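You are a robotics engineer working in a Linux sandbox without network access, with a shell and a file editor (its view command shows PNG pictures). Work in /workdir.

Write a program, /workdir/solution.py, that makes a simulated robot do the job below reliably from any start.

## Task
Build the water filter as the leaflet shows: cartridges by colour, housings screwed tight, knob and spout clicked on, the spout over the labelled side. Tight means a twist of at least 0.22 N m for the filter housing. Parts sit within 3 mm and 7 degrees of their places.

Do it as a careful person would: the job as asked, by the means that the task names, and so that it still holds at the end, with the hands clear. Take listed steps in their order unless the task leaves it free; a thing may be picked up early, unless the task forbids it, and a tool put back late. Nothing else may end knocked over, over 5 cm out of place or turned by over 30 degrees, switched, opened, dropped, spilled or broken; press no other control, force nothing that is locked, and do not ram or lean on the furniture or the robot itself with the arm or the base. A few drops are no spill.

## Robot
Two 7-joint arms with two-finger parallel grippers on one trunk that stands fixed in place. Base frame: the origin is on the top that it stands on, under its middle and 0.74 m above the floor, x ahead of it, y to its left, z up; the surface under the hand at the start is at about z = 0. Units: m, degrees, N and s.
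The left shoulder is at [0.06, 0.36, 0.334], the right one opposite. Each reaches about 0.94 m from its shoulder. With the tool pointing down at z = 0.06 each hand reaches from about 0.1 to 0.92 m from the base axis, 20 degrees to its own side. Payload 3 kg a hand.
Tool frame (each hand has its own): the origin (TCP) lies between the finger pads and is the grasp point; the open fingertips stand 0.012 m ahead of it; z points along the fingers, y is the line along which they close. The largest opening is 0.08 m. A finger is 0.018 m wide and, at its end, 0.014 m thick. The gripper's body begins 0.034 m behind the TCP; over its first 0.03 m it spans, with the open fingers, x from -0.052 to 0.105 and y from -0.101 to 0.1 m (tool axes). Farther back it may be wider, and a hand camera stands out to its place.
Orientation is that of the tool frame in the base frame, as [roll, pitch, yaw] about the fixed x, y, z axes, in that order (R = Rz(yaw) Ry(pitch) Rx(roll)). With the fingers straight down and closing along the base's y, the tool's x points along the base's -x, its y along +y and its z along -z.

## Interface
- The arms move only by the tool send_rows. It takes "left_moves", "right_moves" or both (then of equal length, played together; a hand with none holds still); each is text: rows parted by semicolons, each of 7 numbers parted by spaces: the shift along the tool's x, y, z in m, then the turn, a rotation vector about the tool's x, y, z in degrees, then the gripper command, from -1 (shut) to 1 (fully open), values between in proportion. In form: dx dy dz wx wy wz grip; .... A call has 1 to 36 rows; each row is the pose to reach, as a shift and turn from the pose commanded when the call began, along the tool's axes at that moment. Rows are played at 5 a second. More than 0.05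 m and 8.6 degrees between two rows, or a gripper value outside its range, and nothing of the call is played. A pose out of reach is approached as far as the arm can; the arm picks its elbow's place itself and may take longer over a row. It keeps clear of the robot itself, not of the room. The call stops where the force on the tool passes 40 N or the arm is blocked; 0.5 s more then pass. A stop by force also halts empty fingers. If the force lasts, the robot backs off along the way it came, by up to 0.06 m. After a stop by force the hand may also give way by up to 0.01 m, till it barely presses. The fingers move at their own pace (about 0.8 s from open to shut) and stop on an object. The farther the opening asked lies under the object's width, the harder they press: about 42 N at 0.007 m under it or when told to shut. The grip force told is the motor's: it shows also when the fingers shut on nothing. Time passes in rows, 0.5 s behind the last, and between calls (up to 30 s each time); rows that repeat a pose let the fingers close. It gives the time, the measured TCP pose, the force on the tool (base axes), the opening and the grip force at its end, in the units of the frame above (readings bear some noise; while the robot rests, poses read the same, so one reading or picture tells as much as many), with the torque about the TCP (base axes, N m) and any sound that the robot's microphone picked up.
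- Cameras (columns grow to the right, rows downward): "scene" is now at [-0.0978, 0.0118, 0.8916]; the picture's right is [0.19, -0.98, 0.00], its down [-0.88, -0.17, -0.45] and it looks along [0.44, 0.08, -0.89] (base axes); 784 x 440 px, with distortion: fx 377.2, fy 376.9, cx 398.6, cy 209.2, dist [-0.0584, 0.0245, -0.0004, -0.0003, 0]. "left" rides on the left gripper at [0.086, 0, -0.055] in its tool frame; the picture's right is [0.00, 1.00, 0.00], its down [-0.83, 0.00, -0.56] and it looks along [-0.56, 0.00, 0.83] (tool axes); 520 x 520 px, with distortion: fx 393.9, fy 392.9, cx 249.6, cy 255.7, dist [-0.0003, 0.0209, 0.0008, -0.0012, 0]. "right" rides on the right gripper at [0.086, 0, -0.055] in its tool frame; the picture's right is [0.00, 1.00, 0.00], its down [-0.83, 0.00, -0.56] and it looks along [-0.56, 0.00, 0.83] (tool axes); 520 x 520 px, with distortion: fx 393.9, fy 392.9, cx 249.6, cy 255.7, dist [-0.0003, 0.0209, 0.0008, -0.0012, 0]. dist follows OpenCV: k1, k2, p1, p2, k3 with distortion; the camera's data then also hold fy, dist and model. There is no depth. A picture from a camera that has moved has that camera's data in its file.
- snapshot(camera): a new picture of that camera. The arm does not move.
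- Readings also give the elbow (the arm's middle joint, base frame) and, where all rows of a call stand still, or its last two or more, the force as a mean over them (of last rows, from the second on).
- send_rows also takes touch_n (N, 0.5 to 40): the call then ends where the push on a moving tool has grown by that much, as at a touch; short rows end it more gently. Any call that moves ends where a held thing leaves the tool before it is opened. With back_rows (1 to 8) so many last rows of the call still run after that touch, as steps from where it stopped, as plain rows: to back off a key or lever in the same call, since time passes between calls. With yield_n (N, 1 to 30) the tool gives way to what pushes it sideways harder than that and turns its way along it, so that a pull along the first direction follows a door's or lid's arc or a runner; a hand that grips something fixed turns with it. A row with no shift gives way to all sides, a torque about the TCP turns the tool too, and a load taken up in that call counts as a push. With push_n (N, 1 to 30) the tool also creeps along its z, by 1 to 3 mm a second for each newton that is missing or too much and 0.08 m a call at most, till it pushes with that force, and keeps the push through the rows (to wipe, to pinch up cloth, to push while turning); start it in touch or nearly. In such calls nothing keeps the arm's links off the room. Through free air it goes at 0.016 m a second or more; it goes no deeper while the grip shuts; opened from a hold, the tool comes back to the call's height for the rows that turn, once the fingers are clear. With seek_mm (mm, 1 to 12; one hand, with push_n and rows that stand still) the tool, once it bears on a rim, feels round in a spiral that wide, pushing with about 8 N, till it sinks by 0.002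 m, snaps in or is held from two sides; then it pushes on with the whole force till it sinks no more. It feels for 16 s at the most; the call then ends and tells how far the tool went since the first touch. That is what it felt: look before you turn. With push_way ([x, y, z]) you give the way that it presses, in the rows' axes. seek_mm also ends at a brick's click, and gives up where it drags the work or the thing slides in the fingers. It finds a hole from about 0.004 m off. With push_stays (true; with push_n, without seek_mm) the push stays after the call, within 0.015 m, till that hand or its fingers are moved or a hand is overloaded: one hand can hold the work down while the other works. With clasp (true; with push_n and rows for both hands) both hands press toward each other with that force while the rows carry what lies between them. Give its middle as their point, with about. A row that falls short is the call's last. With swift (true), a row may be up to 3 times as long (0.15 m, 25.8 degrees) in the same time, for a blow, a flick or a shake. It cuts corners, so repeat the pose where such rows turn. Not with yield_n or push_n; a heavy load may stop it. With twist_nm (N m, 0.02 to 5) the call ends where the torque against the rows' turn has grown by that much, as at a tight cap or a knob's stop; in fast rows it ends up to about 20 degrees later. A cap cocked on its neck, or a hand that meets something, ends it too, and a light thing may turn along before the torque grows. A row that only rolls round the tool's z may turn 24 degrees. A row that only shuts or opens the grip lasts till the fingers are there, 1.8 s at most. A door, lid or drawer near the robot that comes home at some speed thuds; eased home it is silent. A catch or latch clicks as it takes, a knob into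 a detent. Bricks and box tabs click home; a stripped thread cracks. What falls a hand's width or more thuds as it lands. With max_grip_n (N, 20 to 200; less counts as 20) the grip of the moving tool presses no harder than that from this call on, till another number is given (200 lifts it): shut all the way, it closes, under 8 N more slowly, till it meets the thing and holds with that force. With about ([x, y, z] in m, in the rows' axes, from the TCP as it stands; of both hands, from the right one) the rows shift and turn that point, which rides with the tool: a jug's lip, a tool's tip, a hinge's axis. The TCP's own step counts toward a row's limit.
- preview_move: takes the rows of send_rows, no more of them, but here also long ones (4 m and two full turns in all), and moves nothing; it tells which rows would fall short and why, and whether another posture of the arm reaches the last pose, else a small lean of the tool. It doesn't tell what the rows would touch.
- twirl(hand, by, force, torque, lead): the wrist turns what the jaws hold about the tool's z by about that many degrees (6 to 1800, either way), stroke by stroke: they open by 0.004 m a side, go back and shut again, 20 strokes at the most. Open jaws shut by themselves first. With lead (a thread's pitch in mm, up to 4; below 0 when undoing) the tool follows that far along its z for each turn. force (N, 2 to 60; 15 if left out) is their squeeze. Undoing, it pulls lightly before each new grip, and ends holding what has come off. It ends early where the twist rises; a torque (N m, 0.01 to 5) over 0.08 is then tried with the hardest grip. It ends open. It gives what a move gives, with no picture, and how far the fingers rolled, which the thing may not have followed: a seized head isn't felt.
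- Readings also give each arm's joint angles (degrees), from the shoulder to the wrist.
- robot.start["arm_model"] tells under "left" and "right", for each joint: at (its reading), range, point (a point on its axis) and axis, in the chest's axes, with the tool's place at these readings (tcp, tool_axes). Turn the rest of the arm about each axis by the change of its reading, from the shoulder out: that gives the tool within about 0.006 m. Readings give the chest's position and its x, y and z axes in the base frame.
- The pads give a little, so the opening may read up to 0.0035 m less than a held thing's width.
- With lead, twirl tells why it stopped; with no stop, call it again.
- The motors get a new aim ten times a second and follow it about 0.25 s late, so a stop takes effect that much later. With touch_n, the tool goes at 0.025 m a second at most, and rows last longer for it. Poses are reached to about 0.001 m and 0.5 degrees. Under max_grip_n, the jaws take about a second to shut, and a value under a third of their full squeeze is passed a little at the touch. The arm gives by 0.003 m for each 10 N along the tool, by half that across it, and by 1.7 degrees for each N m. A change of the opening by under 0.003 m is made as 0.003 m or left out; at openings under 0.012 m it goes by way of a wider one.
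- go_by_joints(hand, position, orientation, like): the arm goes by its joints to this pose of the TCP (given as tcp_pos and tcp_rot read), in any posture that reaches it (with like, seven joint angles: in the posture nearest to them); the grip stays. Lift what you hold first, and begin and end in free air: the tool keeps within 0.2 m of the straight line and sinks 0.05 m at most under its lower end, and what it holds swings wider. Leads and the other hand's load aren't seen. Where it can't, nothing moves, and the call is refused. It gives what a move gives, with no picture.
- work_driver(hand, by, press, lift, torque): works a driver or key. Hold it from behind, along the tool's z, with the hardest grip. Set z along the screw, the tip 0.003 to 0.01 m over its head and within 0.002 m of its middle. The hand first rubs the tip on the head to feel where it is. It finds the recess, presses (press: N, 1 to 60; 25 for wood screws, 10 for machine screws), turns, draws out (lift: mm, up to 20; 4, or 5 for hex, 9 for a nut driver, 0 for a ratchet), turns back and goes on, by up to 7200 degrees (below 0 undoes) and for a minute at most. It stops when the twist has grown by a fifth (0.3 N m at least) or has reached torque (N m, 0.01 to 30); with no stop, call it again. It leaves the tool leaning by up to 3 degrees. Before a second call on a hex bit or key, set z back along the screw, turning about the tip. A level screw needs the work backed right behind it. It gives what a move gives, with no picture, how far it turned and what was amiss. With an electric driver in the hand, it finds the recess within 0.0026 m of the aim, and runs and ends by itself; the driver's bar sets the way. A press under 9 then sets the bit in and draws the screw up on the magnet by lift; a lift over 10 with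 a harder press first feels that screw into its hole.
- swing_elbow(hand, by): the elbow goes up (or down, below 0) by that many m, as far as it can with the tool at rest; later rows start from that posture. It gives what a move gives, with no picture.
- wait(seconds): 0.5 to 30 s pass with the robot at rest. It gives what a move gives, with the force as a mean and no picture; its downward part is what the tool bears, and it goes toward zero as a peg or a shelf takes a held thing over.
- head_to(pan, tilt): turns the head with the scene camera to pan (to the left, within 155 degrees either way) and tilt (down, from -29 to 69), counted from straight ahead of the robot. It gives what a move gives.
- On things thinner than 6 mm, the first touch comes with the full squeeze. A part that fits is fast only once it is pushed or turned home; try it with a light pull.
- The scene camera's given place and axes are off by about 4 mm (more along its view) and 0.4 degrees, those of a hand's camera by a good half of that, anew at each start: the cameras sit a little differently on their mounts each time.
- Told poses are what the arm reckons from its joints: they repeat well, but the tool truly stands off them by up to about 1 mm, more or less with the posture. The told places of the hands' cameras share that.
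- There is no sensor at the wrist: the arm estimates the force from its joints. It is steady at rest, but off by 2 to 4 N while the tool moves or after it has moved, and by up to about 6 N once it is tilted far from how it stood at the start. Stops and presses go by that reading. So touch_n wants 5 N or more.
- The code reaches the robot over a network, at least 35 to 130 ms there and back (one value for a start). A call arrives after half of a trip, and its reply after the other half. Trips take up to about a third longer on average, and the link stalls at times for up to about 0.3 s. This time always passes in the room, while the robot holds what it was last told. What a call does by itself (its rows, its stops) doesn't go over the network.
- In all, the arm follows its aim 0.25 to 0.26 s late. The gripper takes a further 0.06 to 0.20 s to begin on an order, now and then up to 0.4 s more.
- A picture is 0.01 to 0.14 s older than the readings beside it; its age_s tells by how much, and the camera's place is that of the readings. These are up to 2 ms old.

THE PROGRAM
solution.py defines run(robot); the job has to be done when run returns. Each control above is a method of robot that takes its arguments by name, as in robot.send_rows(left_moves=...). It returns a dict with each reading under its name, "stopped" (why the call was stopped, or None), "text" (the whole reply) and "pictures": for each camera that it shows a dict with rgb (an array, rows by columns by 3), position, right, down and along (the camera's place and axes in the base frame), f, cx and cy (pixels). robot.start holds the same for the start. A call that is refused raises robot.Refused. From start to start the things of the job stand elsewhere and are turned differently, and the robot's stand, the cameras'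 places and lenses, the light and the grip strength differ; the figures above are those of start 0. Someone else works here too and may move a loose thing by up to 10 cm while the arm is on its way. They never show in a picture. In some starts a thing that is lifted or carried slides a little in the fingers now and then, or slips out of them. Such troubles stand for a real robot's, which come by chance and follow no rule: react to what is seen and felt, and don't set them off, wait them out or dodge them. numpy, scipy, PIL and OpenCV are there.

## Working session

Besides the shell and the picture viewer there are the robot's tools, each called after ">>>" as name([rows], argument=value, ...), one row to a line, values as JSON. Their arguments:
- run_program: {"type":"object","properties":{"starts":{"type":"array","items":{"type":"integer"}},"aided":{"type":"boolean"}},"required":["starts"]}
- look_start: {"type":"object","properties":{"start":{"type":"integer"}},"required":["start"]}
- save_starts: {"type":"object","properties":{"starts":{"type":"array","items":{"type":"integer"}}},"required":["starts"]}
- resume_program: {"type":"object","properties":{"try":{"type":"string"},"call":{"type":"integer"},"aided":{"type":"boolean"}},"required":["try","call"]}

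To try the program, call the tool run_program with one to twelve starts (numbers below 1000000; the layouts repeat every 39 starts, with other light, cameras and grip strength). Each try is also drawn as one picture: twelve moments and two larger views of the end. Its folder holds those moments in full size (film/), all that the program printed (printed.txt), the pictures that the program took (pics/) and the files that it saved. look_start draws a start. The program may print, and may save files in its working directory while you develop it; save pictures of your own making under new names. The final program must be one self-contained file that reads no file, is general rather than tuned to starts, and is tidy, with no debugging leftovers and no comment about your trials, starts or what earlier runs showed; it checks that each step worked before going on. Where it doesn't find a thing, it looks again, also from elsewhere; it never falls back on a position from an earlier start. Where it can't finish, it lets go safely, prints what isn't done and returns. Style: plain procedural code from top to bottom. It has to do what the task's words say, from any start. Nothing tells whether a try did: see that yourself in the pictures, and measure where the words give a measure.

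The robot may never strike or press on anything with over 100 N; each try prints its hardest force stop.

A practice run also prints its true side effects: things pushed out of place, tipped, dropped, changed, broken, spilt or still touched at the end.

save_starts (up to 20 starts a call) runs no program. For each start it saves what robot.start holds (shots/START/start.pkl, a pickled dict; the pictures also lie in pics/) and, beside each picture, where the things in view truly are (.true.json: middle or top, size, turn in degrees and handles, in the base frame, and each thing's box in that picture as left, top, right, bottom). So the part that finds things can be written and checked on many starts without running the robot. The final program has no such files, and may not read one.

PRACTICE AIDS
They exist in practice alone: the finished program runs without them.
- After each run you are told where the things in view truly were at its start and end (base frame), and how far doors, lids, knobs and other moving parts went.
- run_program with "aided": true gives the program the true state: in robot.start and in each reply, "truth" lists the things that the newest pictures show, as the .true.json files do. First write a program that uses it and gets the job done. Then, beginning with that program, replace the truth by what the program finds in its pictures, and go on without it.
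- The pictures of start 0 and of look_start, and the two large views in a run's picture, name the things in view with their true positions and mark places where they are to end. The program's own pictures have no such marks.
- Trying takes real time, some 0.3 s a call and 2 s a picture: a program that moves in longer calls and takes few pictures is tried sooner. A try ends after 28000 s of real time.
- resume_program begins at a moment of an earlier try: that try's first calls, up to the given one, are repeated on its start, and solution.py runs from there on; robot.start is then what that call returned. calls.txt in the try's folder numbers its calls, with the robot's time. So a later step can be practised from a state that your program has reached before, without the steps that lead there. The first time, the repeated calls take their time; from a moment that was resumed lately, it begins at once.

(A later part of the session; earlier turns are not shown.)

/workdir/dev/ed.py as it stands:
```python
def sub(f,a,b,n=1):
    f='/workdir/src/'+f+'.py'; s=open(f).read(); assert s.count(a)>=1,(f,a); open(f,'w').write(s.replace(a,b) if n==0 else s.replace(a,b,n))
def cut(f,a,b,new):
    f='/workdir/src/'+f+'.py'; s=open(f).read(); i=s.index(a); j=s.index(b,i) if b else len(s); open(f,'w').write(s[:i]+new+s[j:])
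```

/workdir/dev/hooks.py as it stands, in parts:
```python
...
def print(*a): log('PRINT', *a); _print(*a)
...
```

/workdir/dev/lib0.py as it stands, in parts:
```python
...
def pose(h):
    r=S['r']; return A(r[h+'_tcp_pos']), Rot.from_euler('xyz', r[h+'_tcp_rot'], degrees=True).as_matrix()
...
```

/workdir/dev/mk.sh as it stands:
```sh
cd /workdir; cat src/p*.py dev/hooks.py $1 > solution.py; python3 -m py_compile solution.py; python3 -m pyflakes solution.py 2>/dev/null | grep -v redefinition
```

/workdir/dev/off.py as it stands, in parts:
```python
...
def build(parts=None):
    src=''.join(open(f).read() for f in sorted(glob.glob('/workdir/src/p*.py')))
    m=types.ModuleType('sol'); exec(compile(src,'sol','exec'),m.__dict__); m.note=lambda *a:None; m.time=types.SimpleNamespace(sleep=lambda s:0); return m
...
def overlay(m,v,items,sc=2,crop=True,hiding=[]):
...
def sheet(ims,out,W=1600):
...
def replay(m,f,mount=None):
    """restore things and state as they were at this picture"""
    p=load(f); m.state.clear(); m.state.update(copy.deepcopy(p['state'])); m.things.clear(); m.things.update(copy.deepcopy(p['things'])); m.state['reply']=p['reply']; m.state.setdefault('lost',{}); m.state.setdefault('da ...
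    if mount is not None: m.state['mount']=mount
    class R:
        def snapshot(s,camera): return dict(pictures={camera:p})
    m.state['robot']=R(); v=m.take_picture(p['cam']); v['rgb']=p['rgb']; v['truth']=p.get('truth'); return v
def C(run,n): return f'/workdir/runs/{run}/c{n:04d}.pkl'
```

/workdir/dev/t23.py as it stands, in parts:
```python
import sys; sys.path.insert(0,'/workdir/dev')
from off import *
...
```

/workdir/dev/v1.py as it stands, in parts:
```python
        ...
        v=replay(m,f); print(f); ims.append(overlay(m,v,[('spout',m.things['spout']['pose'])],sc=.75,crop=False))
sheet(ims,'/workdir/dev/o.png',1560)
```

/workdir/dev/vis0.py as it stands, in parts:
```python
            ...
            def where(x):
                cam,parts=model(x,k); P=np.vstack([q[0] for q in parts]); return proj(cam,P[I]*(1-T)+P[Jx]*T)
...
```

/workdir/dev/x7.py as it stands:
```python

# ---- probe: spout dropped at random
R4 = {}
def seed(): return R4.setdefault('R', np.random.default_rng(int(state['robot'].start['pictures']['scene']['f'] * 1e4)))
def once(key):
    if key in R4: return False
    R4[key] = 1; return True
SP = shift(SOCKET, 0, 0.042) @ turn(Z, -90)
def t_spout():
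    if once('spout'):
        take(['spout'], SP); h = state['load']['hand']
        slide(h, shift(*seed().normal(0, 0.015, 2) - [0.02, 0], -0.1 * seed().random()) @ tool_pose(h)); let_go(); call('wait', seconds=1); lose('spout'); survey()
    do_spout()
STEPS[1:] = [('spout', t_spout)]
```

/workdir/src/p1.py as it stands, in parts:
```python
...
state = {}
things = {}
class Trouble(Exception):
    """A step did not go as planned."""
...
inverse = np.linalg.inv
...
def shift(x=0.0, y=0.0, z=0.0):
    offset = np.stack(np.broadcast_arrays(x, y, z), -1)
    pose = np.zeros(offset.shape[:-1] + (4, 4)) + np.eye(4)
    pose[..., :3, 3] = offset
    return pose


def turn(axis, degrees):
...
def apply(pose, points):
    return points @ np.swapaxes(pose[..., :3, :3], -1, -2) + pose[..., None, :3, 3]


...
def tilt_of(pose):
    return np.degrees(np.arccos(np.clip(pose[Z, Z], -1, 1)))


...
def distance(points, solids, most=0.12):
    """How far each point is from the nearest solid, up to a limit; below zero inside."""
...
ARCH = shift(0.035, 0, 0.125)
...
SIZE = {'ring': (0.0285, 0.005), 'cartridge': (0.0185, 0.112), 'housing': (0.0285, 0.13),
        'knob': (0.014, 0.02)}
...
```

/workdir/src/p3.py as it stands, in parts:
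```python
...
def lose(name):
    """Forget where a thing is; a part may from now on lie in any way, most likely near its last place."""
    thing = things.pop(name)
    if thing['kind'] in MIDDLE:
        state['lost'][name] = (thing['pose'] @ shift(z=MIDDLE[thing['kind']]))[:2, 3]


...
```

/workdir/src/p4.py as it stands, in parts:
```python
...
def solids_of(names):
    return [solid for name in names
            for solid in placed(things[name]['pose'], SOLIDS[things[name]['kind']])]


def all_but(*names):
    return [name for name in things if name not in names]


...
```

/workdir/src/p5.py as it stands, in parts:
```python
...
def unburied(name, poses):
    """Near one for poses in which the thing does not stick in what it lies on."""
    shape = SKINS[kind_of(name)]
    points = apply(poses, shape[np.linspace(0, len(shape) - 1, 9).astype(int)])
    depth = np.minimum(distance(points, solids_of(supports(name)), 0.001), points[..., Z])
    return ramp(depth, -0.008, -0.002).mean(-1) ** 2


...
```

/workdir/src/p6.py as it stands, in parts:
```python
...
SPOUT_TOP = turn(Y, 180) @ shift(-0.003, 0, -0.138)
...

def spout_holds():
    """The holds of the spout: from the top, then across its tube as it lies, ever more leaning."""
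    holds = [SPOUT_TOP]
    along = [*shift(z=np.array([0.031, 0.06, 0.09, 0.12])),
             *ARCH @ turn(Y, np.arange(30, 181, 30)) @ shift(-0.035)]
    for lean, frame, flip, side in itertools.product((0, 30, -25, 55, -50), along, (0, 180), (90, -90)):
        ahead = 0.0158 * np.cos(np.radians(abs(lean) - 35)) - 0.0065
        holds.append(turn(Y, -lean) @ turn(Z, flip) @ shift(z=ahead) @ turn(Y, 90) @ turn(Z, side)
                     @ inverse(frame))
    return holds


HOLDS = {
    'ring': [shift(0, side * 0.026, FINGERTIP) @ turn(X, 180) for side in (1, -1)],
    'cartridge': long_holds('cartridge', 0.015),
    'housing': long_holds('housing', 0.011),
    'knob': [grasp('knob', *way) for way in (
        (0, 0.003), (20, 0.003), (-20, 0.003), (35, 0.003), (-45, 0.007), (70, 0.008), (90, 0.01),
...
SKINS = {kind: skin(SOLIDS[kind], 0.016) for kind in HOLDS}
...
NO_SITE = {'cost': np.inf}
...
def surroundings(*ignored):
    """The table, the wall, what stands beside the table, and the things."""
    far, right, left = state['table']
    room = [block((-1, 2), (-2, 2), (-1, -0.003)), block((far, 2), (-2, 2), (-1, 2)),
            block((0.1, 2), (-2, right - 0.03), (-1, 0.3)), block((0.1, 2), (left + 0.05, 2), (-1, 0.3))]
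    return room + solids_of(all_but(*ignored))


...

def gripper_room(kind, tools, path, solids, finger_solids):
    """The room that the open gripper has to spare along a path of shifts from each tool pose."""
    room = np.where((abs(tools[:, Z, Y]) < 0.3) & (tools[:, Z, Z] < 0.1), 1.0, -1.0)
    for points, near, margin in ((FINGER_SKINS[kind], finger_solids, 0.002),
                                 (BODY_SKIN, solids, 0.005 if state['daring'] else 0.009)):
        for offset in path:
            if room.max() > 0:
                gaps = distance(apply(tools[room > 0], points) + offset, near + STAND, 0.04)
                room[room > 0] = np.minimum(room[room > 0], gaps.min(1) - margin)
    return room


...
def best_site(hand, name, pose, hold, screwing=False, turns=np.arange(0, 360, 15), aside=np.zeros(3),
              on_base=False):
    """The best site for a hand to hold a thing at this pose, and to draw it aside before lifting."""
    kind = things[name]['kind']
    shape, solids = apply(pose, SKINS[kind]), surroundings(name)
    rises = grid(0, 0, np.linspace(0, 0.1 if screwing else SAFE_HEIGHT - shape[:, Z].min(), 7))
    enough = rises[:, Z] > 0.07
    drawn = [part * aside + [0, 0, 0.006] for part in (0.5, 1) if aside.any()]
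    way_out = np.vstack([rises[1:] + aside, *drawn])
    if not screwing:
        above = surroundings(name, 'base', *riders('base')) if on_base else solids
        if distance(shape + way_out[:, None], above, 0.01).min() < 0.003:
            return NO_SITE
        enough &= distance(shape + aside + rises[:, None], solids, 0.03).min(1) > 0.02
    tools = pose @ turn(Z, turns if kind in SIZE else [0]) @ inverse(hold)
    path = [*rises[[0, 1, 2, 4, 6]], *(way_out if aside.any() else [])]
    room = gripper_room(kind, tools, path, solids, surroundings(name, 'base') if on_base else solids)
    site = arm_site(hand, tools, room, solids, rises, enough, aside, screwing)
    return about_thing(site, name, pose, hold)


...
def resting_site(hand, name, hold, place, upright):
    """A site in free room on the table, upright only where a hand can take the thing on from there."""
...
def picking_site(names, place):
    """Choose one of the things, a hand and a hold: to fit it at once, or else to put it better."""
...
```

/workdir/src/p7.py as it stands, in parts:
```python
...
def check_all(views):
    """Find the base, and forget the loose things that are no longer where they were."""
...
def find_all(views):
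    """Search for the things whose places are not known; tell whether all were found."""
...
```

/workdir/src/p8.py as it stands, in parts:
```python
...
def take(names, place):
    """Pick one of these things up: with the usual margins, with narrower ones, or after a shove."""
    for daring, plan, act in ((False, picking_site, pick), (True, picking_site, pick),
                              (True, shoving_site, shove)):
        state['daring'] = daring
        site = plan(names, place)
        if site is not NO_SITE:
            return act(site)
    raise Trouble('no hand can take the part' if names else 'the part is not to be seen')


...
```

```bash
cd /workdir && grep "fit spout" runs/039_start4/log.txt | awk '$1==62' | sort -k6 -r | head -5 | cut -c1-120; ls runs/039_start4/c*; cat > dev/t22.py <<'E'
import sys,time; sys.path.insert(0,'/workdir/dev')
from off import *
m=build(); ims=[]
for n in (65,66):
    v=replay(m,C('039_start4',n)); T=m.things['spout']['pose']; print(T)
    ims.append(overlay(m,v,[('spout',T)],sc=3,crop=True))
    ims.append(overlay(m,v,[('spout',T)],sc=1,crop=False))
sheet(ims,'/workdir/dev/o.png',1400)
E
OMP_NUM_THREADS=1 python3 dev/t22.py; cat src/p5.py
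```

```text
62 t123 fit spout | 0.54 err[2.9 1.5 6.8] yaw -129.6/-19.0 tilt 80.0/76
62 t123 fit spout | 0.47 err[-18.2 75.3 9.1] yaw -128.9/-19.0 tilt 92.3/76 | 0.44 err[-17.9 75.7 12.0] yaw -129.6/-19.0 
62 t123 fit spout | 0.47 err[-18.2 75.3 9.1] yaw -128.9/-19.0 tilt 92.3/76
62 t123 fit spout | 0.46 err[0.4 1.3 1.0] yaw -132.9/-19.0 tilt 83.2/76 | 0.54 err[2.9 1.5 3.8] yaw -129.6/-19.0 tilt 80
62 t123 fit spout | 0.43 err[-23.2 67.6 2.2] yaw -129.2/-19.0 tilt 77.1/76 | 0.40 err[-22.3 69.3 4.1] yaw -130.6/-19.0 t
runs/039_start4/c0006.pkl
runs/039_start4/c0007.pkl
runs/039_start4/c0008.pkl
runs/039_start4/c0011.pkl
runs/039_start4/c0013.pkl
runs/039_start4/c0015.pkl
runs/039_start4/c0017.pkl
runs/039_start4/c0021.pkl
runs/039_start4/c0023.pkl
runs/039_start4/c0025.pkl
runs/039_start4/c0027.pkl
runs/039_start4/c0030.pkl
runs/039_start4/c0031.pkl
runs/039_start4/c0032.pkl
runs/039_start4/c0036.pkl
runs/039_start4/c0050.pkl
runs/039_start4/c0051.pkl
runs/039_start4/c0052.pkl
runs/039_start4/c0055.pkl
runs/039_start4/c0057.pkl
runs/039_start4/c0060.pkl
runs/039_start4/c0062.pkl
runs/039_start4/c0065.pkl
runs/039_start4/c0066.pkl
runs/039_start4/c0067.pkl
runs/039_start4/c0068.pkl
runs/039_start4/c0069.pkl
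runs/039_start4/c0070.pkl
runs/039_start4/c0071.pkl
runs/039_start4/c0072.pkl
runs/039_start4/c0073.pkl
runs/039_start4/c0074.pkl
runs/039_start4/c0075.pkl
runs/039_start4/c0076.pkl
runs/039_start4/c0077.pkl
runs/039_start4/c0078.pkl
runs/039_start4/c0079.pkl
runs/039_start4/c0080.pkl
runs/039_start4/c0081.pkl
runs/039_start4/c0082.pkl
runs/039_start4/calls.txt
[[-0.7787  0.0252 -0.6269  0.4462]
 [ 0.6274  0.0313 -0.7781 -0.1092]
 [ 0.     -0.9992 -0.0401  0.0304]
 [ 0.      0.      0.      1.    ]]
[[-0.7787  0.0252 -0.6269  0.4462]
 [ 0.6274  0.0313 -0.7781 -0.1092]
 [ 0.     -0.9992 -0.0401  0.0304]
 [ 0.      0.      0.      1.    ]]

# ---------------------------------------------------------------------------------- finding things
# A clue is (colour, points in the thing's frame, the way that they face).

def all_round(colour, points):
    return colour, points, points * 0


def on_top(colour, points):
    return colour, points, points * 0 + [0, 0, 1]


def on_side(colour, radius, *heights):
    points = circles(*[(radius, z) for z in heights], count=12)
    return colour, points, points * [1, 1, 0] / radius


def on_ends(colour, radius, height):
    points = circles((radius, 0), (radius, height), count=10)
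    return colour, points, np.sign(points - height / 2) * [0, 0, 1]


def both(*clues):
    return clues[0][0], *(np.vstack([clue[part] for clue in clues]) for part in (1, 2))


def standing(kind):
    """A stance is (resting pose, the turns to try, more clues)."""
    colour, points, normals = on_side('wood', SIZE[kind][0] + 0.014, 0)
    return np.eye(4), [0], [(colour, points, normals + [0, 0, 0.3])]


def lying(kind):
    radius, height = SIZE[kind]
    around = np.vstack([grid(0, [-radius - 0.014, radius + 0.014], np.linspace(0, height, 4)),
                        grid(0, [-0.01, 0.01], [-0.02, height + 0.02])])
    return (shift(z=radius) @ turn(Y, 90) @ shift(z=-height / 2), np.arange(0, 180, 12),
            [('wood', around, around * 0 + [-1, 0, 0])])


def cartridge_clues(colour):
    return [on_side(colour, 0.018, 0.056), on_side(colour, 0.018, 0.012, 0.035, 0.077, 0.1),
            both(on_ends('grey', 0.013, 0.112), on_side('grey', 0.0185, 0.002, 0.11)),
            on_ends('dark', 0.002, 0.112)]


SPOUT_LINE = np.vstack([grid(0, 0, np.arange(0.02, 0.12, 0.015)),
                        (ARCH @ turn(Y, np.arange(0, 200, 15)) @ [-0.035, 0, 0, 1])[:, :3]])
CLUES = {
    'leaflet': [on_top('other', apply(LEAFLET_FRONT, grid(0, [-0.02, 0.02], [0.03, 0.1, 0.2]))),
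                on_top('edge', apply(LEAFLET_FRONT, np.vstack([
                    grid(0, [-0.21, 0.21], np.linspace(0, 0.297, 8)),
                    grid(0, np.linspace(-0.21, 0.21, 8), [0, 0.297])]))),
                on_top('pale', apply(LEAFLET_FRONT, grid(0, np.linspace(-0.2, 0.2, 9), [0.01, 0.29]))),
                on_top('wood', np.vstack([grid(-0.11, np.linspace(-0.2, 0.2, 9), 0),
                                          grid([-0.09, -0.06, -0.03], [-0.24, 0.24], 0)]))],
    'base': [on_top('grey', circles((0.015, 0.036), (0.035, 0.036), count=6)),
             on_top('grey', grid(np.linspace(-0.17, 0.17, 9), [-0.036, 0.036], 0.036)),
             on_top('wood', np.vstack([grid(np.linspace(-0.17, 0.17, 6), [-0.068, 0.068], 0.02),
                                       grid([-0.2, 0.2], [-0.03, 0, 0.03], 0.02)])),
             on_top('pale', grid([-0.172, -0.092, -0.008, 0.075, 0.128, 0.172], [-0.02, 0.02], 0.036)),
             on_top('dark', np.vstack([circles((0.014, 0.05), x=x, count=6) for x in NECKS]))],
    'board': [on_top('edge', circles((0.005, 0.02), (0.012, 0.02), count=6)),
              *[on_top('red', circles((0.026, 0.024), x=x, count=8)) for x in RINGS_ON_BOARD],
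              on_top('wood', grid(np.linspace(-0.14, 0.14, 6), [-0.034, 0.034], 0.012)),
              on_top('edge', np.vstack([grid(np.linspace(-0.15, 0.15, 10), [-0.04, 0.04], 0.012),
                                        grid([-0.15, 0.15], np.linspace(-0.04, 0.04, 10), 0.012)])),
              on_top('edge', grid(np.linspace(-0.14, 0.09, 8), [-0.012, 0.012], 0.02)),
              *[on_top(colour, apply(HOLDERS['board'] @ turn(Y, SPOUT_LEAN), SPOUT_LINE))
                for colour in ('edge', 'other')]],
    'ring': [on_top('red', circles((0.026, 0.004), count=24))],
    'housing': [on_side('grey', 0.027, 0.055, 0.075),
                both(on_side('pale', 0.028, 0.005, 0.015), on_top('pale', circles((0.027, 0.02), count=6))),
                both(on_side('pale', 0.028, 0.116, 0.124), on_top('pale', circles((0.02, 0.13), count=12))),
                on_side('other', 0.026, 0.03, 0.05, 0.08, 0.1), on_side('dark', 0.026, 0.04, 0.065, 0.09)],
    'knob': [both(on_side('blue', 0.013, 0.004, 0.014), on_ends('blue', 0.008, 0.02))],
    'spout': [all_round('thin', SPOUT_LINE[4:5]), all_round('thin', SPOUT_LINE[:7]),
              all_round('thin', SPOUT_LINE[7:]), all_round('other', SPOUT_LINE)],
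    **{f'{colour} cartridge': cartridge_clues(colour) for colour in COLOURS},
}
STANCES = {
    'leaflet': [(np.eye(4), np.arange(-50, 51, 5), [])],
    'base': [(np.eye(4), np.arange(0, 360, 8), [])],
    'board': [(np.eye(4), np.arange(0, 360, 8), [])],
    'ring': [(np.eye(4), [0], [])],
    'cartridge': [standing('cartridge'), lying('cartridge')],
    'housing': [standing('housing'), lying('housing')],
    'knob': [standing('knob')],
    'spout': [(shift(z=0.0072) @ turn(X, side * 92.3) @ shift(z=-0.08), np.arange(0, 360, 10), [])
              for side in (1, -1)],
}
LEVEL_BONUS = {'ring': 0.08, 'cartridge': 0.1, 'housing': 0.08, 'knob': 0.1, 'spout': 0.08}
ASKEW = {'ring': ([0, 12, 24, 36, 50], 0), 'spout': ([60, 75, 90, 105, 120], [-115, -90, -65, 65, 90, 115])}


def hide(view, solids, grow=0.008, before=0.04):
    """Note, for every third pixel, how far the view is free: up to a little before these solids."""
    if 'free' not in view:
        height, width = view['image'].shape[:2]
        pixels = grid(np.arange(1, width + 1, 3), np.arange(1, height + 1, 3), 0)[:, None, :2]
        lens = np.array([[view['f'], 0, view['cx']], [0, view['fy'], view['cy']], [0, 0, 1]])
        rays = cv2.undistortPoints(pixels.copy(), lens, np.array(view['dist']))[:, 0]
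        rays = np.c_[rays, np.ones(len(rays))] @ view['pose'][:3, :3].T
        view['rays'] = rays / length(rays)[:, None]
        view['free'] = np.full(((width + 2) // 3, (height + 2) // 3), np.inf)
    hit = first_hit(view['pose'][:3, 3], view['rays'], solids, grow) - before
    view['free'] = np.minimum(view['free'], hit.reshape(view['free'].shape))


def in_batches(function, rows, size):
    return np.concatenate([function(some) for some in np.array_split(rows, len(rows) // size + 1)])


def agreement(views, clue, poses, blur):
    """For each pose, how much of a clue's colour the pictures show at its points."""
    colour, points, normals = clue
    maps = [cv2.GaussianBlur(view['maps'][colour], (0, 0), blur) for view in views]
    bias = (length(normals) == 0) - 0.15

    def score(poses):
        places, facing = apply(poses, points), normals @ np.swapaxes(poses[:, :3, :3], 1, 2)
        total, weight = 0.002 * len(points), 0.02 * len(points)
        for view, shown in zip(views, maps):
            pixels = project(view, places)
            inside = in_frame(view, pixels)
            u, v = (np.rint(pixels[..., i] * inside).astype(int) for i in (0, 1))
            rays = view['pose'][:3, 3] - places
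            far = length(rays)
            seen = (np.einsum('...i,...i', facing, rays) / far + bias).clip(0)
            seen *= inside & (view['free'][u // 3, v // 3] > far)
            total += (seen * shown[v, u]).sum(1)
            weight += seen.sum(1)
        return total / weight

    return in_batches(score, poses, 12000 // len(points))


def search(views, clues, stance, turns, spots, allowed=lambda poses: np.ones(len(poses))):
    """The pose that fits the clues best, and how well, from 0 to 1.

    The stance is tried at the spots with the given turns, each a yaw, a tilt and a roll.
    """
    def poses(guesses):
        yaw, tilt, roll = guesses[:, 3:].T
        return shift(*guesses[:, :3].T) @ turn(Z, yaw) @ turn(Y, tilt) @ turn(Z, roll) @ stance

    random, varies = state['random'], np.ptp(turns, axis=0) > 0
    score = agreement(views, clues[0], shift(*spots.T) @ stance, 3)
    spots = spots[np.argsort(-score)[:min(2500, (score > 0.4 * score.max()).sum())]]
    pairs = random.permutation(len(spots) * len(turns))[:100000]
    guesses = np.c_[spots[pairs // len(turns)], turns[pairs % len(turns)]]
    scatter = np.r_[0.005, 0.005, 0.005 * varies[1], varies * [3, 5, 10]]
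    for blur, spread in ((3, 1.0), *[(2, 0.6)] * (1 + 4 * varies[1]), (1.2, 0.3), (1, 0.15), (0.8, 0)):
        tried = in_batches(poses, guesses, 2000)
        score = in_batches(allowed, tried, 2000)
        for clue in clues[1:] + clues[:1]:
            score = score * (agreement(views, clue, tried, blur) + 0.02)
            best = np.argsort(-score)[:max(1500, len(score) // 3)]
            guesses, tried, score = guesses[best], tried[best], score[best]
        if spread:
            guesses = np.repeat(guesses[:75], 20, 0)
            guesses += random.normal(0, spread, guesses.shape) * scatter
    return tried[0], score[0] ** (1 / len(clues))


def table_limits(views):
    """The table's far, right and left edges."""
    xs, ys = np.arange(0.2, 1.0, 0.01), np.arange(-0.9, 0.9, 0.01)
    shown = agreement(views, on_top('wood', np.zeros((1, 3))), shift(*grid(xs, ys, 0).T), 1)
    wood = cv2.morphologyEx((shown > 0.6).reshape(len(xs), -1).astype(np.uint8), cv2.MORPH_OPEN,
                            np.ones((4, 4)))
    across = ys[wood[:45].mean(0) > 0.25]
    along = xs[wood[:, (ys > across.min()) & (ys < across.max())].mean(1) > 0.25]
    return along.max(), across.min(), across.max()


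def carry(name, pose):
    """Give a thing a new pose, and with it those that ride on it."""
    motion = pose @ inverse(things[name]['pose'])
    for other, thing in things.items():
        if other == name or thing['on'] == name:
            thing['pose'] = motion @ thing['pose']


def middle_of(name):
    thing = things[name]
    return (thing['pose'] @ shift(z=MIDDLE.get(thing['kind'], 0)))[:3, 3]


def in_holder(name):
    return name == 'spout' and tilt_of(things[name]['pose']) < 10


def hole_below(views, pose):
    """Above zero if the pictures show the knob's hole at its underside, below zero if at its top."""
    total, weight = 0, 1
    for view, end in itertools.product(views, (0, 1)):
        face, side = pose @ shift(z=end * SIZE['knob'][1]), 2 * end - 1
        ray = view['pose'][:3, 3] - face[:3, 3]
        facing = max(side * face[:3, Z] @ ray / length(ray) - 0.25, 0) / length(ray)
        points = apply(face, circles((0.0012, 0), (0.008, 0), count=8))
        light, blue = (sample(view, view['maps'][colour], points) for colour in ('light', 'blue'))
        if len(light) == 16 and blue[8:].mean() > 0.5:
            total -= side * facing * (np.clip(light[8:].mean() - light[:8].mean(), 0, 0.3) - 0.15)
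            weight += facing
    return total / weight


def lifted_clear(name, pose):
    """The pose, raised a little if the thing would else stick in what it lies on."""
    shape, solids = apply(pose, SKINS[things[name]['kind']]), surroundings(name)
    lift = next((z for z in np.arange(0, 0.006, 0.001)
                 if distance(shape + [0, 0, z], solids).min() > 0.001), 0)
    return shift(z=lift) @ pose


def best_fit(views, name, spread):
    """Fit a thing's outlines in the ways that it can have moved; gives its pose and the share."""
    kind, pose = things[name]['kind'], things[name]['pose']
    hiding, lost = solids_of(all_but(name)), name in state['lost']
    if in_holder(name):
        pose, _, share = fit(views, kind, pose, shift(*pose[:3, 3]), [0.0003, 0.0003, 0, 0.5, 0.5, 6], hiding)
        note('fit', name, [(pose, 0, share)])
        return pose, share
    frame, starts, fits = shift(*middle_of(name)), [pose], []
    if kind == 'housing' or (kind == 'knob' and lost):
        starts.append(pose @ shift(z=SIZE[kind][1]) @ turn(Y, 180))
    spin = 0 if kind in SIZE and abs(pose[Z, Z]) > 0.999 else (2400 if kind == 'knob' else 400) * spread
    for start in starts:
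        pose, _, share = fit(views, kind, start, frame, [spread, spread, 0, 0, 0, spin], hiding)
        if lost:
            askew, _, more = fit(views, kind, start, frame, [spread] * 3 + [1500 * spread] * 3, hiding)
            note('fit', name, [(pose, 0, share), (askew, 0, more)])
            if more > share + LEVEL_BONUS[kind]:
                pose, share = lifted_clear(name, askew), more
        fits.append((share + (5 * hole_below(views, pose) if kind == 'knob' else 0), pose, share))
    note('fit', name, [(f[1], 0, f[2]) for f in fits])
    return max(fits, key=lambda found: found[0])[1:]


def kind_of(name):
    return next(word for word in name.split() if word in SOLIDS)


def clues_of(name):
    return CLUES.get(name) or CLUES[kind_of(name)]


def spots_on_table(heights):
    far, right, left = state['table']
    return grid(np.arange(0.05, far, 0.01), np.arange(right + 0.02, left - 0.02, 0.01), heights)


def holder_places(name):
    """Where the spout may stand, as (pose, what it rides on)."""
    lost = name in state['lost']
    holders = [holder for holder in HOLDERS if holder in things and (lost or holder == 'board')]
    return [(things[holder]['pose'] @ HOLDERS[holder] @ turn(Z, yaw) @ turn(Y, SPOUT_LEAN),
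             'board' if holder == 'board' else None)
            for holder in holders for yaw in (range(0, 360, 20) if lost else [0])]


def level_places(views, name):
    """Where a thing may rest in its usual ways: some poses for each spot, the likeliest spot first."""
    kind, lost, spots = kind_of(name), name in state['lost'], spots_on_table(0)
    if name == 'spout':
        yield holder_places(name)
    if 'board' in things:
        spots[distance(spots + [0, 0, 0.01], solids_of(['board'])) < 0.005, Z] = 0.02
    taken = solids_of(all_but('board', name, *riders(name))) + STAND
    spots = spots[distance(spots + [0, 0, 0.004], taken) > 0.005]
    for _ in range(4 if lost or name != 'spout' else 0):
        pose, score = max((search(views, clues_of(name) + more, stance, grid(yaws, 0, 0), spots)
                           for stance, yaws, more in STANCES[kind]), key=lambda found: found[1])
        note('find', name, score)
        if score < 0.42:
            return
        poses = [pose]
        if lost and kind == 'knob':
            poses += list(pose @ turn(Z, np.arange(0, 180, 30)) @ lying(kind)[0])
        yield [(one, 'board' if pose[Z, 3] == 0.02 else None) for one in poses]
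        spots = spots[length(spots - (pose @ shift(z=MIDDLE.get(kind, 0)))[:3, 3] * [1, 1, 0]) > 0.06]


def supports(name):
    """The things on which this one can come to lie so that the pictures show them as one."""
    return [other for other in all_but(name)
            if other in HOLDERS or (kind_of(other), kind_of(name)) == ('cartridge', 'housing')]


def unburied(name, poses):
    """Near one for poses in which the thing does not stick in what it lies on."""
    shape = SKINS[kind_of(name)]
    points = apply(poses, shape[np.linspace(0, len(shape) - 1, 9).astype(int)])
    depth = np.minimum(distance(points, solids_of(supports(name)), 0.001), points[..., Z])
    return ramp(depth, -0.008, -0.002).mean(-1) ** 2


def askew_places(views, name, near):
    """Where a thing may lie after a fall, on or against others: near its last place, or anywhere."""
    kind, under, places = kind_of(name), supports(name), []
    views = [{key: view[key] for key in view if key != 'free'} for view in views]
    for view in views:
        hide(view, solids_of(under), 0.003, 0)
        hide(view, view['robot'] + solids_of(all_but(*under)), 0.005, 1)
    spots = spots_on_table(np.arange(0.005, 0.12, 0.012))
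    spots = spots[(length(spots[:, :2] - state['lost'][name]) < 0.17) == near]
    turns = grid(np.arange(0, 360, 12), *ASKEW.get(kind, (np.arange(0, 91, 15), 0)))
    for _ in range(3):
        if len(spots):
            pose, score = search(views, clues_of(name), shift(z=-MIDDLE[kind]), turns, spots,
                                 lambda poses: unburied(name, poses))
            note('find', name, score)
            spots = spots[length(spots - (pose @ shift(z=MIDDLE[kind]))[:3, 3]) > (0.025 if near else 0.08)]
            places += [(pose, None)] * bool(score > 0.4)
    return places


def find(views, name):
    """Search the pictures for a thing, and add it to the things if it is there."""
    kind, lost = kind_of(name), name in state['lost']

    def measured(places, bonus):
        for pose, on in places:
            things[name] = {'kind': kind, 'pose': pose, 'on': on}
            fitted, share = best_fit(views, name, 0.003)
            del things[name]
            if share > 0.33:
                yield share * (1 if bonus else unburied(name, fitted)) + bonus, fitted, on
            elif not lost:
                yield 0, pose, on

    found = []
    for places in level_places(views, name):
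        found += measured(places, LEVEL_BONUS.get(kind, 1))
        if kind != 'spout' and any(merit > 0.55 for merit, _, _ in found):
            break
    for near in (True, False):
        if lost and (near or not any(merit > 0.52 for merit, _, _ in found)):
            found += measured(askew_places(views, name, near), 0)
    if found:
        _, pose, on = max(found, key=lambda place: place[0])
        things[name] = {'kind': kind, 'pose': pose, 'on': on}
```

View /workdir/dev/o.png

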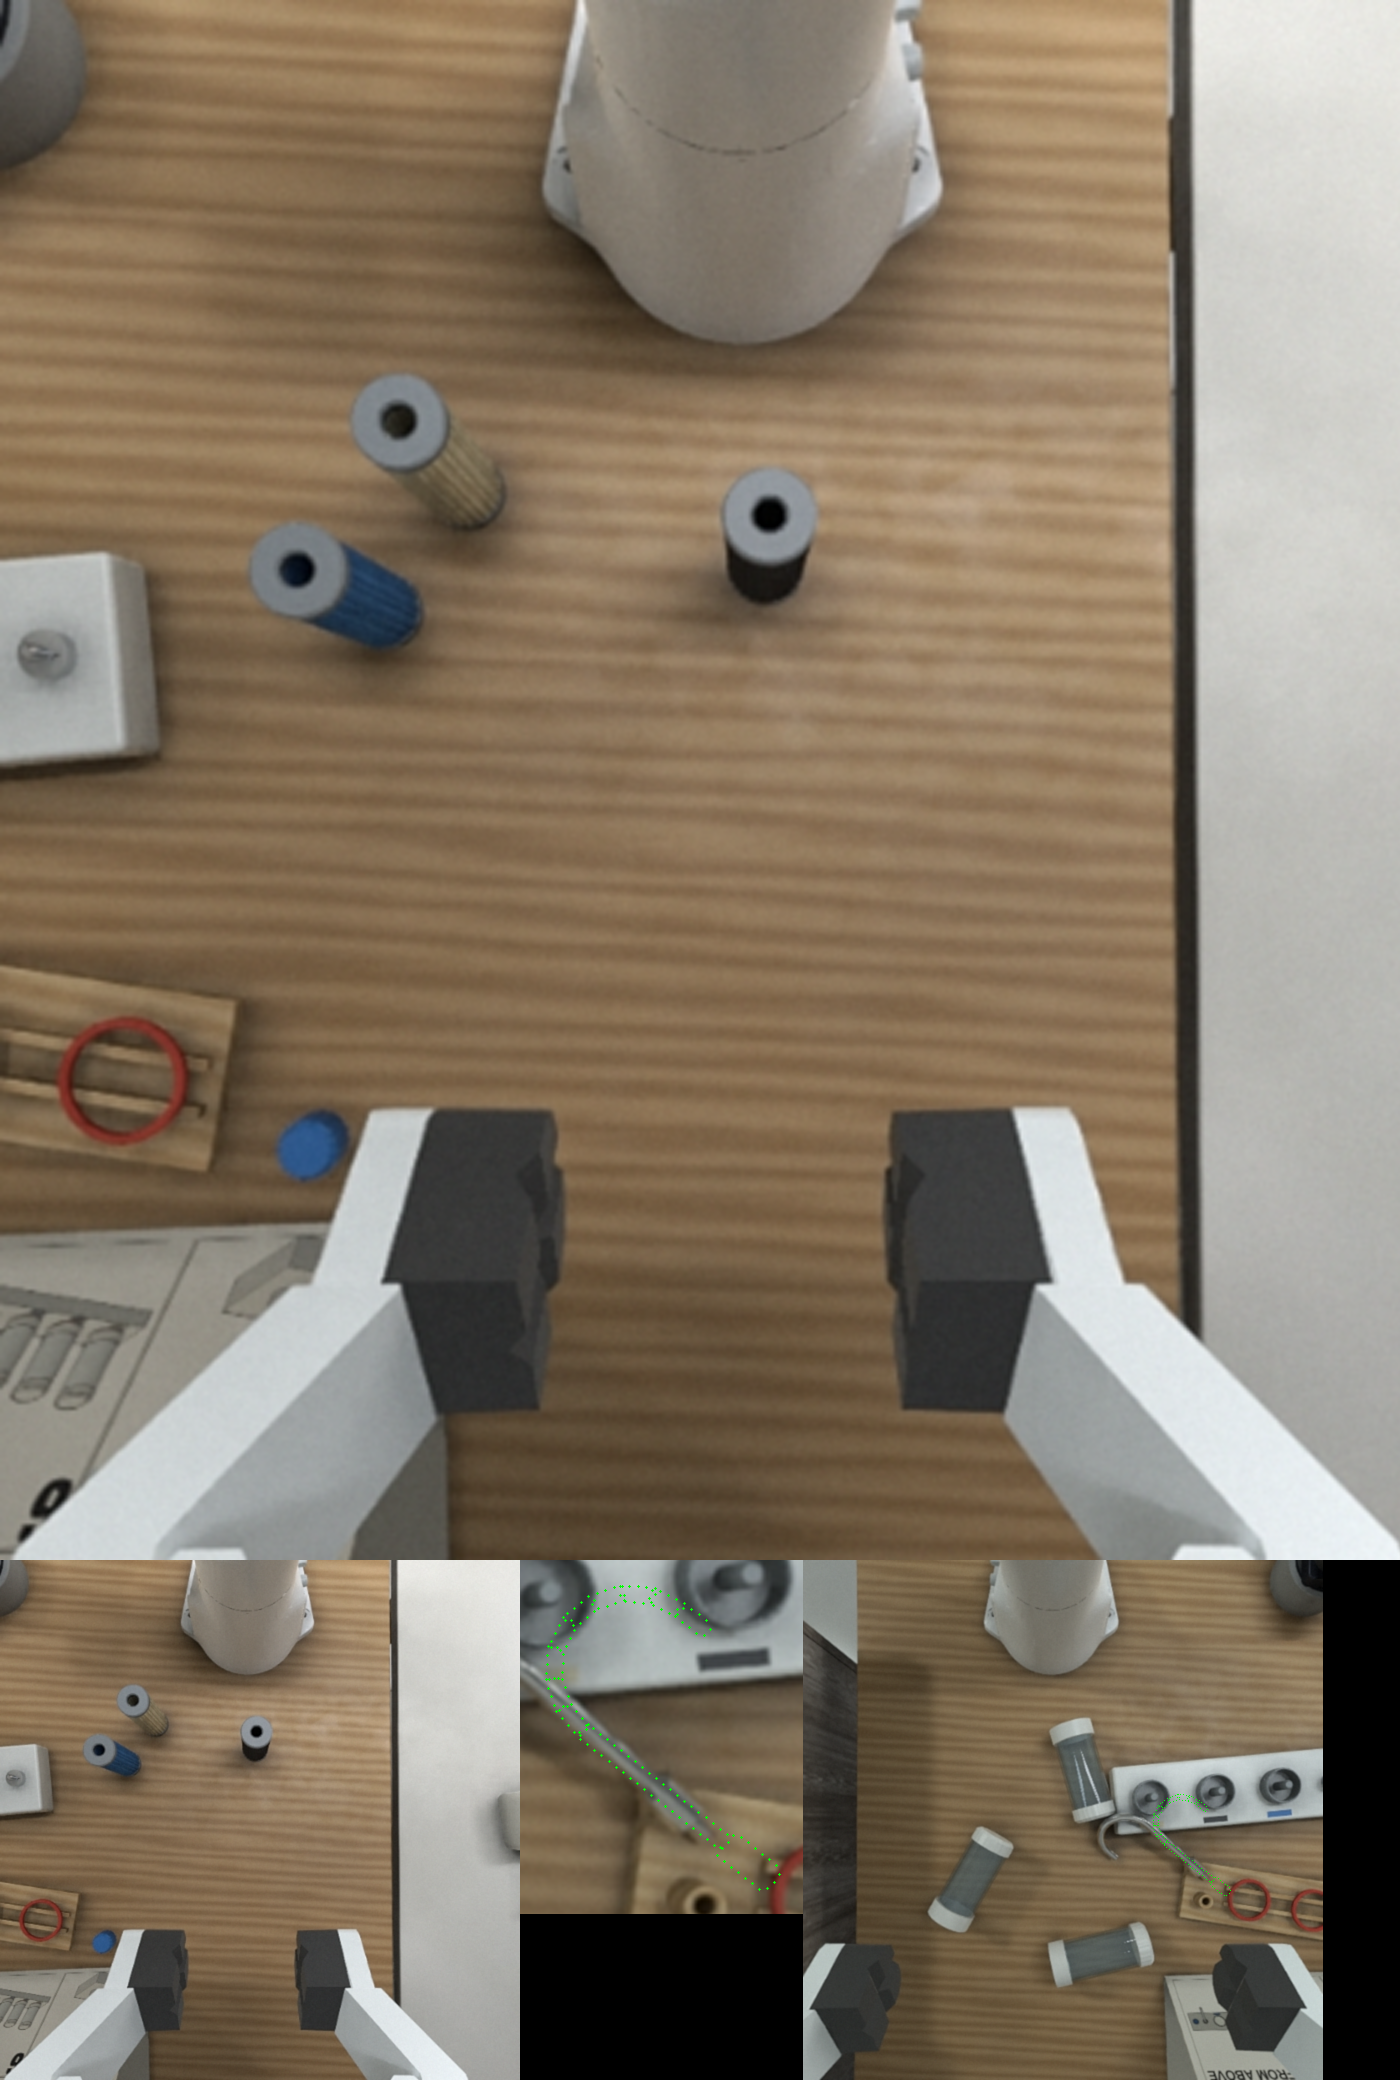

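```bash
cd /workdir && python3 - <<'E'
import sys; sys.path.insert(0,'dev')
from ed import *
sub('p5',"""                yield share * (1 if bonus else unburied(name, fitted)) + bonus, fitted, on
""","""                upright = bonus and tilt_of(fitted) < 10
                yield share * (unburied(name, fitted) if lost and not upright else 1) + bonus, fitted, on
""")
sub('p8',"""    raise Trouble('no hand can take the part' if names""","""    for name in names:
        lose(name)
    raise Trouble('no hand can take the part' if names""")
E
sed -i "s/        take(\['spout'\], SP); h = state\['load'\]\['hand'\]/        while not state['load']: take(['spout'], SP)\n        h = state['load']['hand']/" dev/x7.py; tail -9 dev/x7.py
cat > dev/t22.py <<'E'
import sys,time; sys.path.insert(0,'/workdir/dev')
from off import *
m=build(); V=[]
for n in (50,51,52,55,57,60,62): V.append(replay(m,C('039_start4',n)))
print(m.state['lost'].keys(),'spout' in m.things)
m.check_all(V); m.find_all(V); T=m.things['spout']['pose']; print((T@m.shift(0.033,0,0.0825))[:3,3],m.tilt_of(T))
for m.state['daring'] in (0,1):
    s=m.picking_site(['spout'],m.shift(m.SOCKET,0,.042)@m.turn(2,-90)); print(s['cost'])
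E
OMP_NUM_THREADS=1 python3 dev/t22.py;  sh dev/mk.sh dev/x7.py
```

```text
    R4[key] = 1; return True
SP = shift(SOCKET, 0, 0.042) @ turn(Z, -90)
def t_spout():
    if once('spout'):
        while not state['load']: take(['spout'], SP)
        h = state['load']['hand']
        slide(h, shift(*seed().normal(0, 0.015, 2) - [0.02, 0], -0.1 * seed().random()) @ tool_pose(h)); let_go(); call('wait', seconds=1); lose('spout'); survey()
    do_spout()
STEPS[1:] = [('spout', t_spout)]
dict_keys(['spout']) False
[ 0.3867 -0.2258  0.0187] 76.33747567830135
inf
inf
```

```bash
cd /workdir && cat >> dev/t22.py <<'E'
pickle.dump((m.things,{k:v for k,v in m.state.items() if k!='robot'}),open('/tmp/s.pkl','wb'))
shape=m.apply(T,m.SKINS['spout'])
for n in m.all_but('spout'): print(n,[round(m.distance(shape+[0,0,z],m.solids_of([n])).min(),4) for z in (0,0.006,0.035,0.07)])
print(T)
for i,h in enumerate(m.HOLDS['spout']):
    tools=(T@m.inverse(h))[None]; S=m.surroundings('spout')
    r=m.gripper_room('spout',tools,[[0,0,0]],S,S)[0]
    if r>0: print(i,round(r,4),[m.best_site(x,'spout',T,h)['cost'] for x in m.HANDS], m.resting_site('right','spout',h,m.shift(m.SOCKET,0,.042)@m.turn(2,-90),True)['cost'], m.resting_site('right','spout',h,m.shift(m.SOCKET,0,.042)@m.turn(2,-90),False)['cost'])
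E
OMP_NUM_THREADS=1 python3 dev/t22.py
```

```text
dict_keys(['spout']) False
[ 0.3867 -0.2258  0.0187] 76.33747567830135
inf
inf
base [np.float64(0.0031), np.float64(0.0046), np.float64(0.0243), np.float64(0.0476)]
leaflet [np.float64(0.12), np.float64(0.12), np.float64(0.12), np.float64(0.12)]
housing 1 [np.float64(0.0036), np.float64(0.0038), np.float64(0.0145), np.float64(0.0409)]
housing 2 [np.float64(0.0871), np.float64(0.0862), np.float64(0.0863), np.float64(0.0944)]
housing 3 [np.float64(0.114), np.float64(0.1139), np.float64(0.1165), np.float64(0.12)]
blue cartridge [np.float64(0.12), np.float64(0.12), np.float64(0.12), np.float64(0.12)]
black cartridge [np.float64(0.12), np.float64(0.12), np.float64(0.12), np.float64(0.12)]
beige cartridge [np.float64(0.12), np.float64(0.12), np.float64(0.12), np.float64(0.12)]
knob [np.float64(0.12), np.float64(0.12), np.float64(0.12), np.float64(0.12)]
board [np.float64(0.0013), np.float64(0.0073), np.float64(0.0233), np.float64(0.0545)]
ring 1 [np.float64(0.1131), np.float64(0.1131), np.float64(0.1163), np.float64(0.12)]
ring 2 [np.float64(0.0285), np.float64(0.0286), np.float64(0.0383), np.float64(0.0655)]
ring 3 [np.float64(0.12), np.float64(0.12), np.float64(0.12), np.float64(0.12)]
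[[ 0.5602  0.5538 -0.6161  0.419 ]
 [-0.6288 -0.1999 -0.7515 -0.1431]
 [-0.5393  0.8083  0.2362  0.017 ]
 [ 0.      0.      0.      1.    ]]
```

```bash
cd /workdir && python3 - <<'E'
import sys; sys.path.insert(0,'dev')
from ed import *
cut('p6','def spout_holds():','HOLDS = {','''def spout_holds():
    """The holds of the spout: from the top, then across its tube as it lies, ever more leaning."""
    straight = shift(z=np.array([0.031, 0.06, 0.09, 0.12]))
    along = [*straight, *ARCH @ turn(Y, np.arange(30, 181, 30)) @ shift(-0.035)]
    ways = [*itertools.product((0, 30, -25, 55, -50), along, (0, 180), (90, -90)),
            *itertools.product((0, 30, -25), straight[:3], (0, 180), (60, -60, 120, -120))]
    return [SPOUT_TOP] + [
        turn(Y, -lean) @ turn(Z, flip) @ shift(z=0.0158 * np.cos(np.radians(abs(lean) - 35)) - 0.0065)
        @ turn(Y, 90) @ turn(Z, side) @ inverse(frame) for lean, frame, flip, side in ways]


''')
sub('p6','''def gripper_room(kind, tools, path, solids, finger_solids):
    """The room that the open gripper has to spare along a path of shifts from each tool pose."""
    room = np.where((abs(tools[:, Z, Y]) < 0.3) & (tools[:, Z, Z] < 0.1), 1.0, -1.0)
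''','''def level_jaws(tools):
    """Whether the fingers close about level, and do not point up."""
    return (abs(tools[:, Z, Y]) < 0.3) & (tools[:, Z, Z] < 0.1)


def gripper_room(kind, tools, path, solids, finger_solids):
    """The room that the open gripper has to spare along a path of shifts from each tool pose."""
    room = np.where(level_jaws(tools), 1.0, -1.0)
''')
sub('p6','''    kind = things[name]['kind']
    shape, solids = apply(pose, SKINS[kind]), surroundings(name)
''','''    kind = things[name]['kind']
    tools = pose @ turn(Z, turns if kind in SIZE else [0]) @ inverse(hold)
    if not level_jaws(tools).any():
        return NO_SITE
    shape, solids = apply(pose, SKINS[kind]), surroundings(name)
''')
sub('p6','''    tools = pose @ turn(Z, turns if kind in SIZE else [0]) @ inverse(hold)
    path = [''','''    path = [''')
E
export OMP_NUM_THREADS=1; python3 dev/t22.py | grep -v float64; (timeout 500 python3 dev/t20.py 60 0 > /tmp/a.txt &  timeout 500 python3 dev/t20.py 60 100 > /tmp/b.txt; wait); cat /tmp/a.txt /tmp/b.txt | awk '{print $2}' | sort | uniq -c; grep -h BAD /tmp/a.txt /tmp/b.txt; grep -h "l[56]" /tmp/a.txt /tmp/b.txt
```

```text
dict_keys(['spout']) False
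[ 0.3867 -0.2258  0.0187] 76.33747567830135
0.8036035393779724
0.6358464470315991
[[ 0.5602  0.5538 -0.6161  0.419 ]
 [-0.6288 -0.1999 -0.7515 -0.1431]
 [-0.5393  0.8083  0.2362  0.017 ]
 [ 0.      0.      0.      1.    ]]
      7 BAD
    113 OK
103 BAD z0.008 ! 4
104 BAD z0.014 ! 3
113 BAD z0.041 ! 7
123 BAD z0.015 ! 4
130 BAD z0.039 ! 5
131 BAD z0.059 ! 4
148 BAD z0.042 ! 4
36 OK  z0.026 l[l5 f6 1]P0.6 2
55 OK  z0.010 r[l5 f6 0]P0.7 0
102 OK  z0.025 r[l5 f1 1]P0.6 1
111 OK  z0.020 r[l5 f8 1]P0.6 1
116 OK  z0.019 r[l5 f8 1]P0.6 1
132 OK  z0.025 l[l5 f6 0]P0.7 0
136 OK  z0.014 r[l5 f1 0]P0.5 2
142 OK  z0.031 r[l6 f3 0]P0.7 1
150 OK  z0.038 l[l6 f5 0]P0.7 1
```

```bash
cd /workdir && sh dev/mk.sh dev/x7.py
```

```text
(no output)
```

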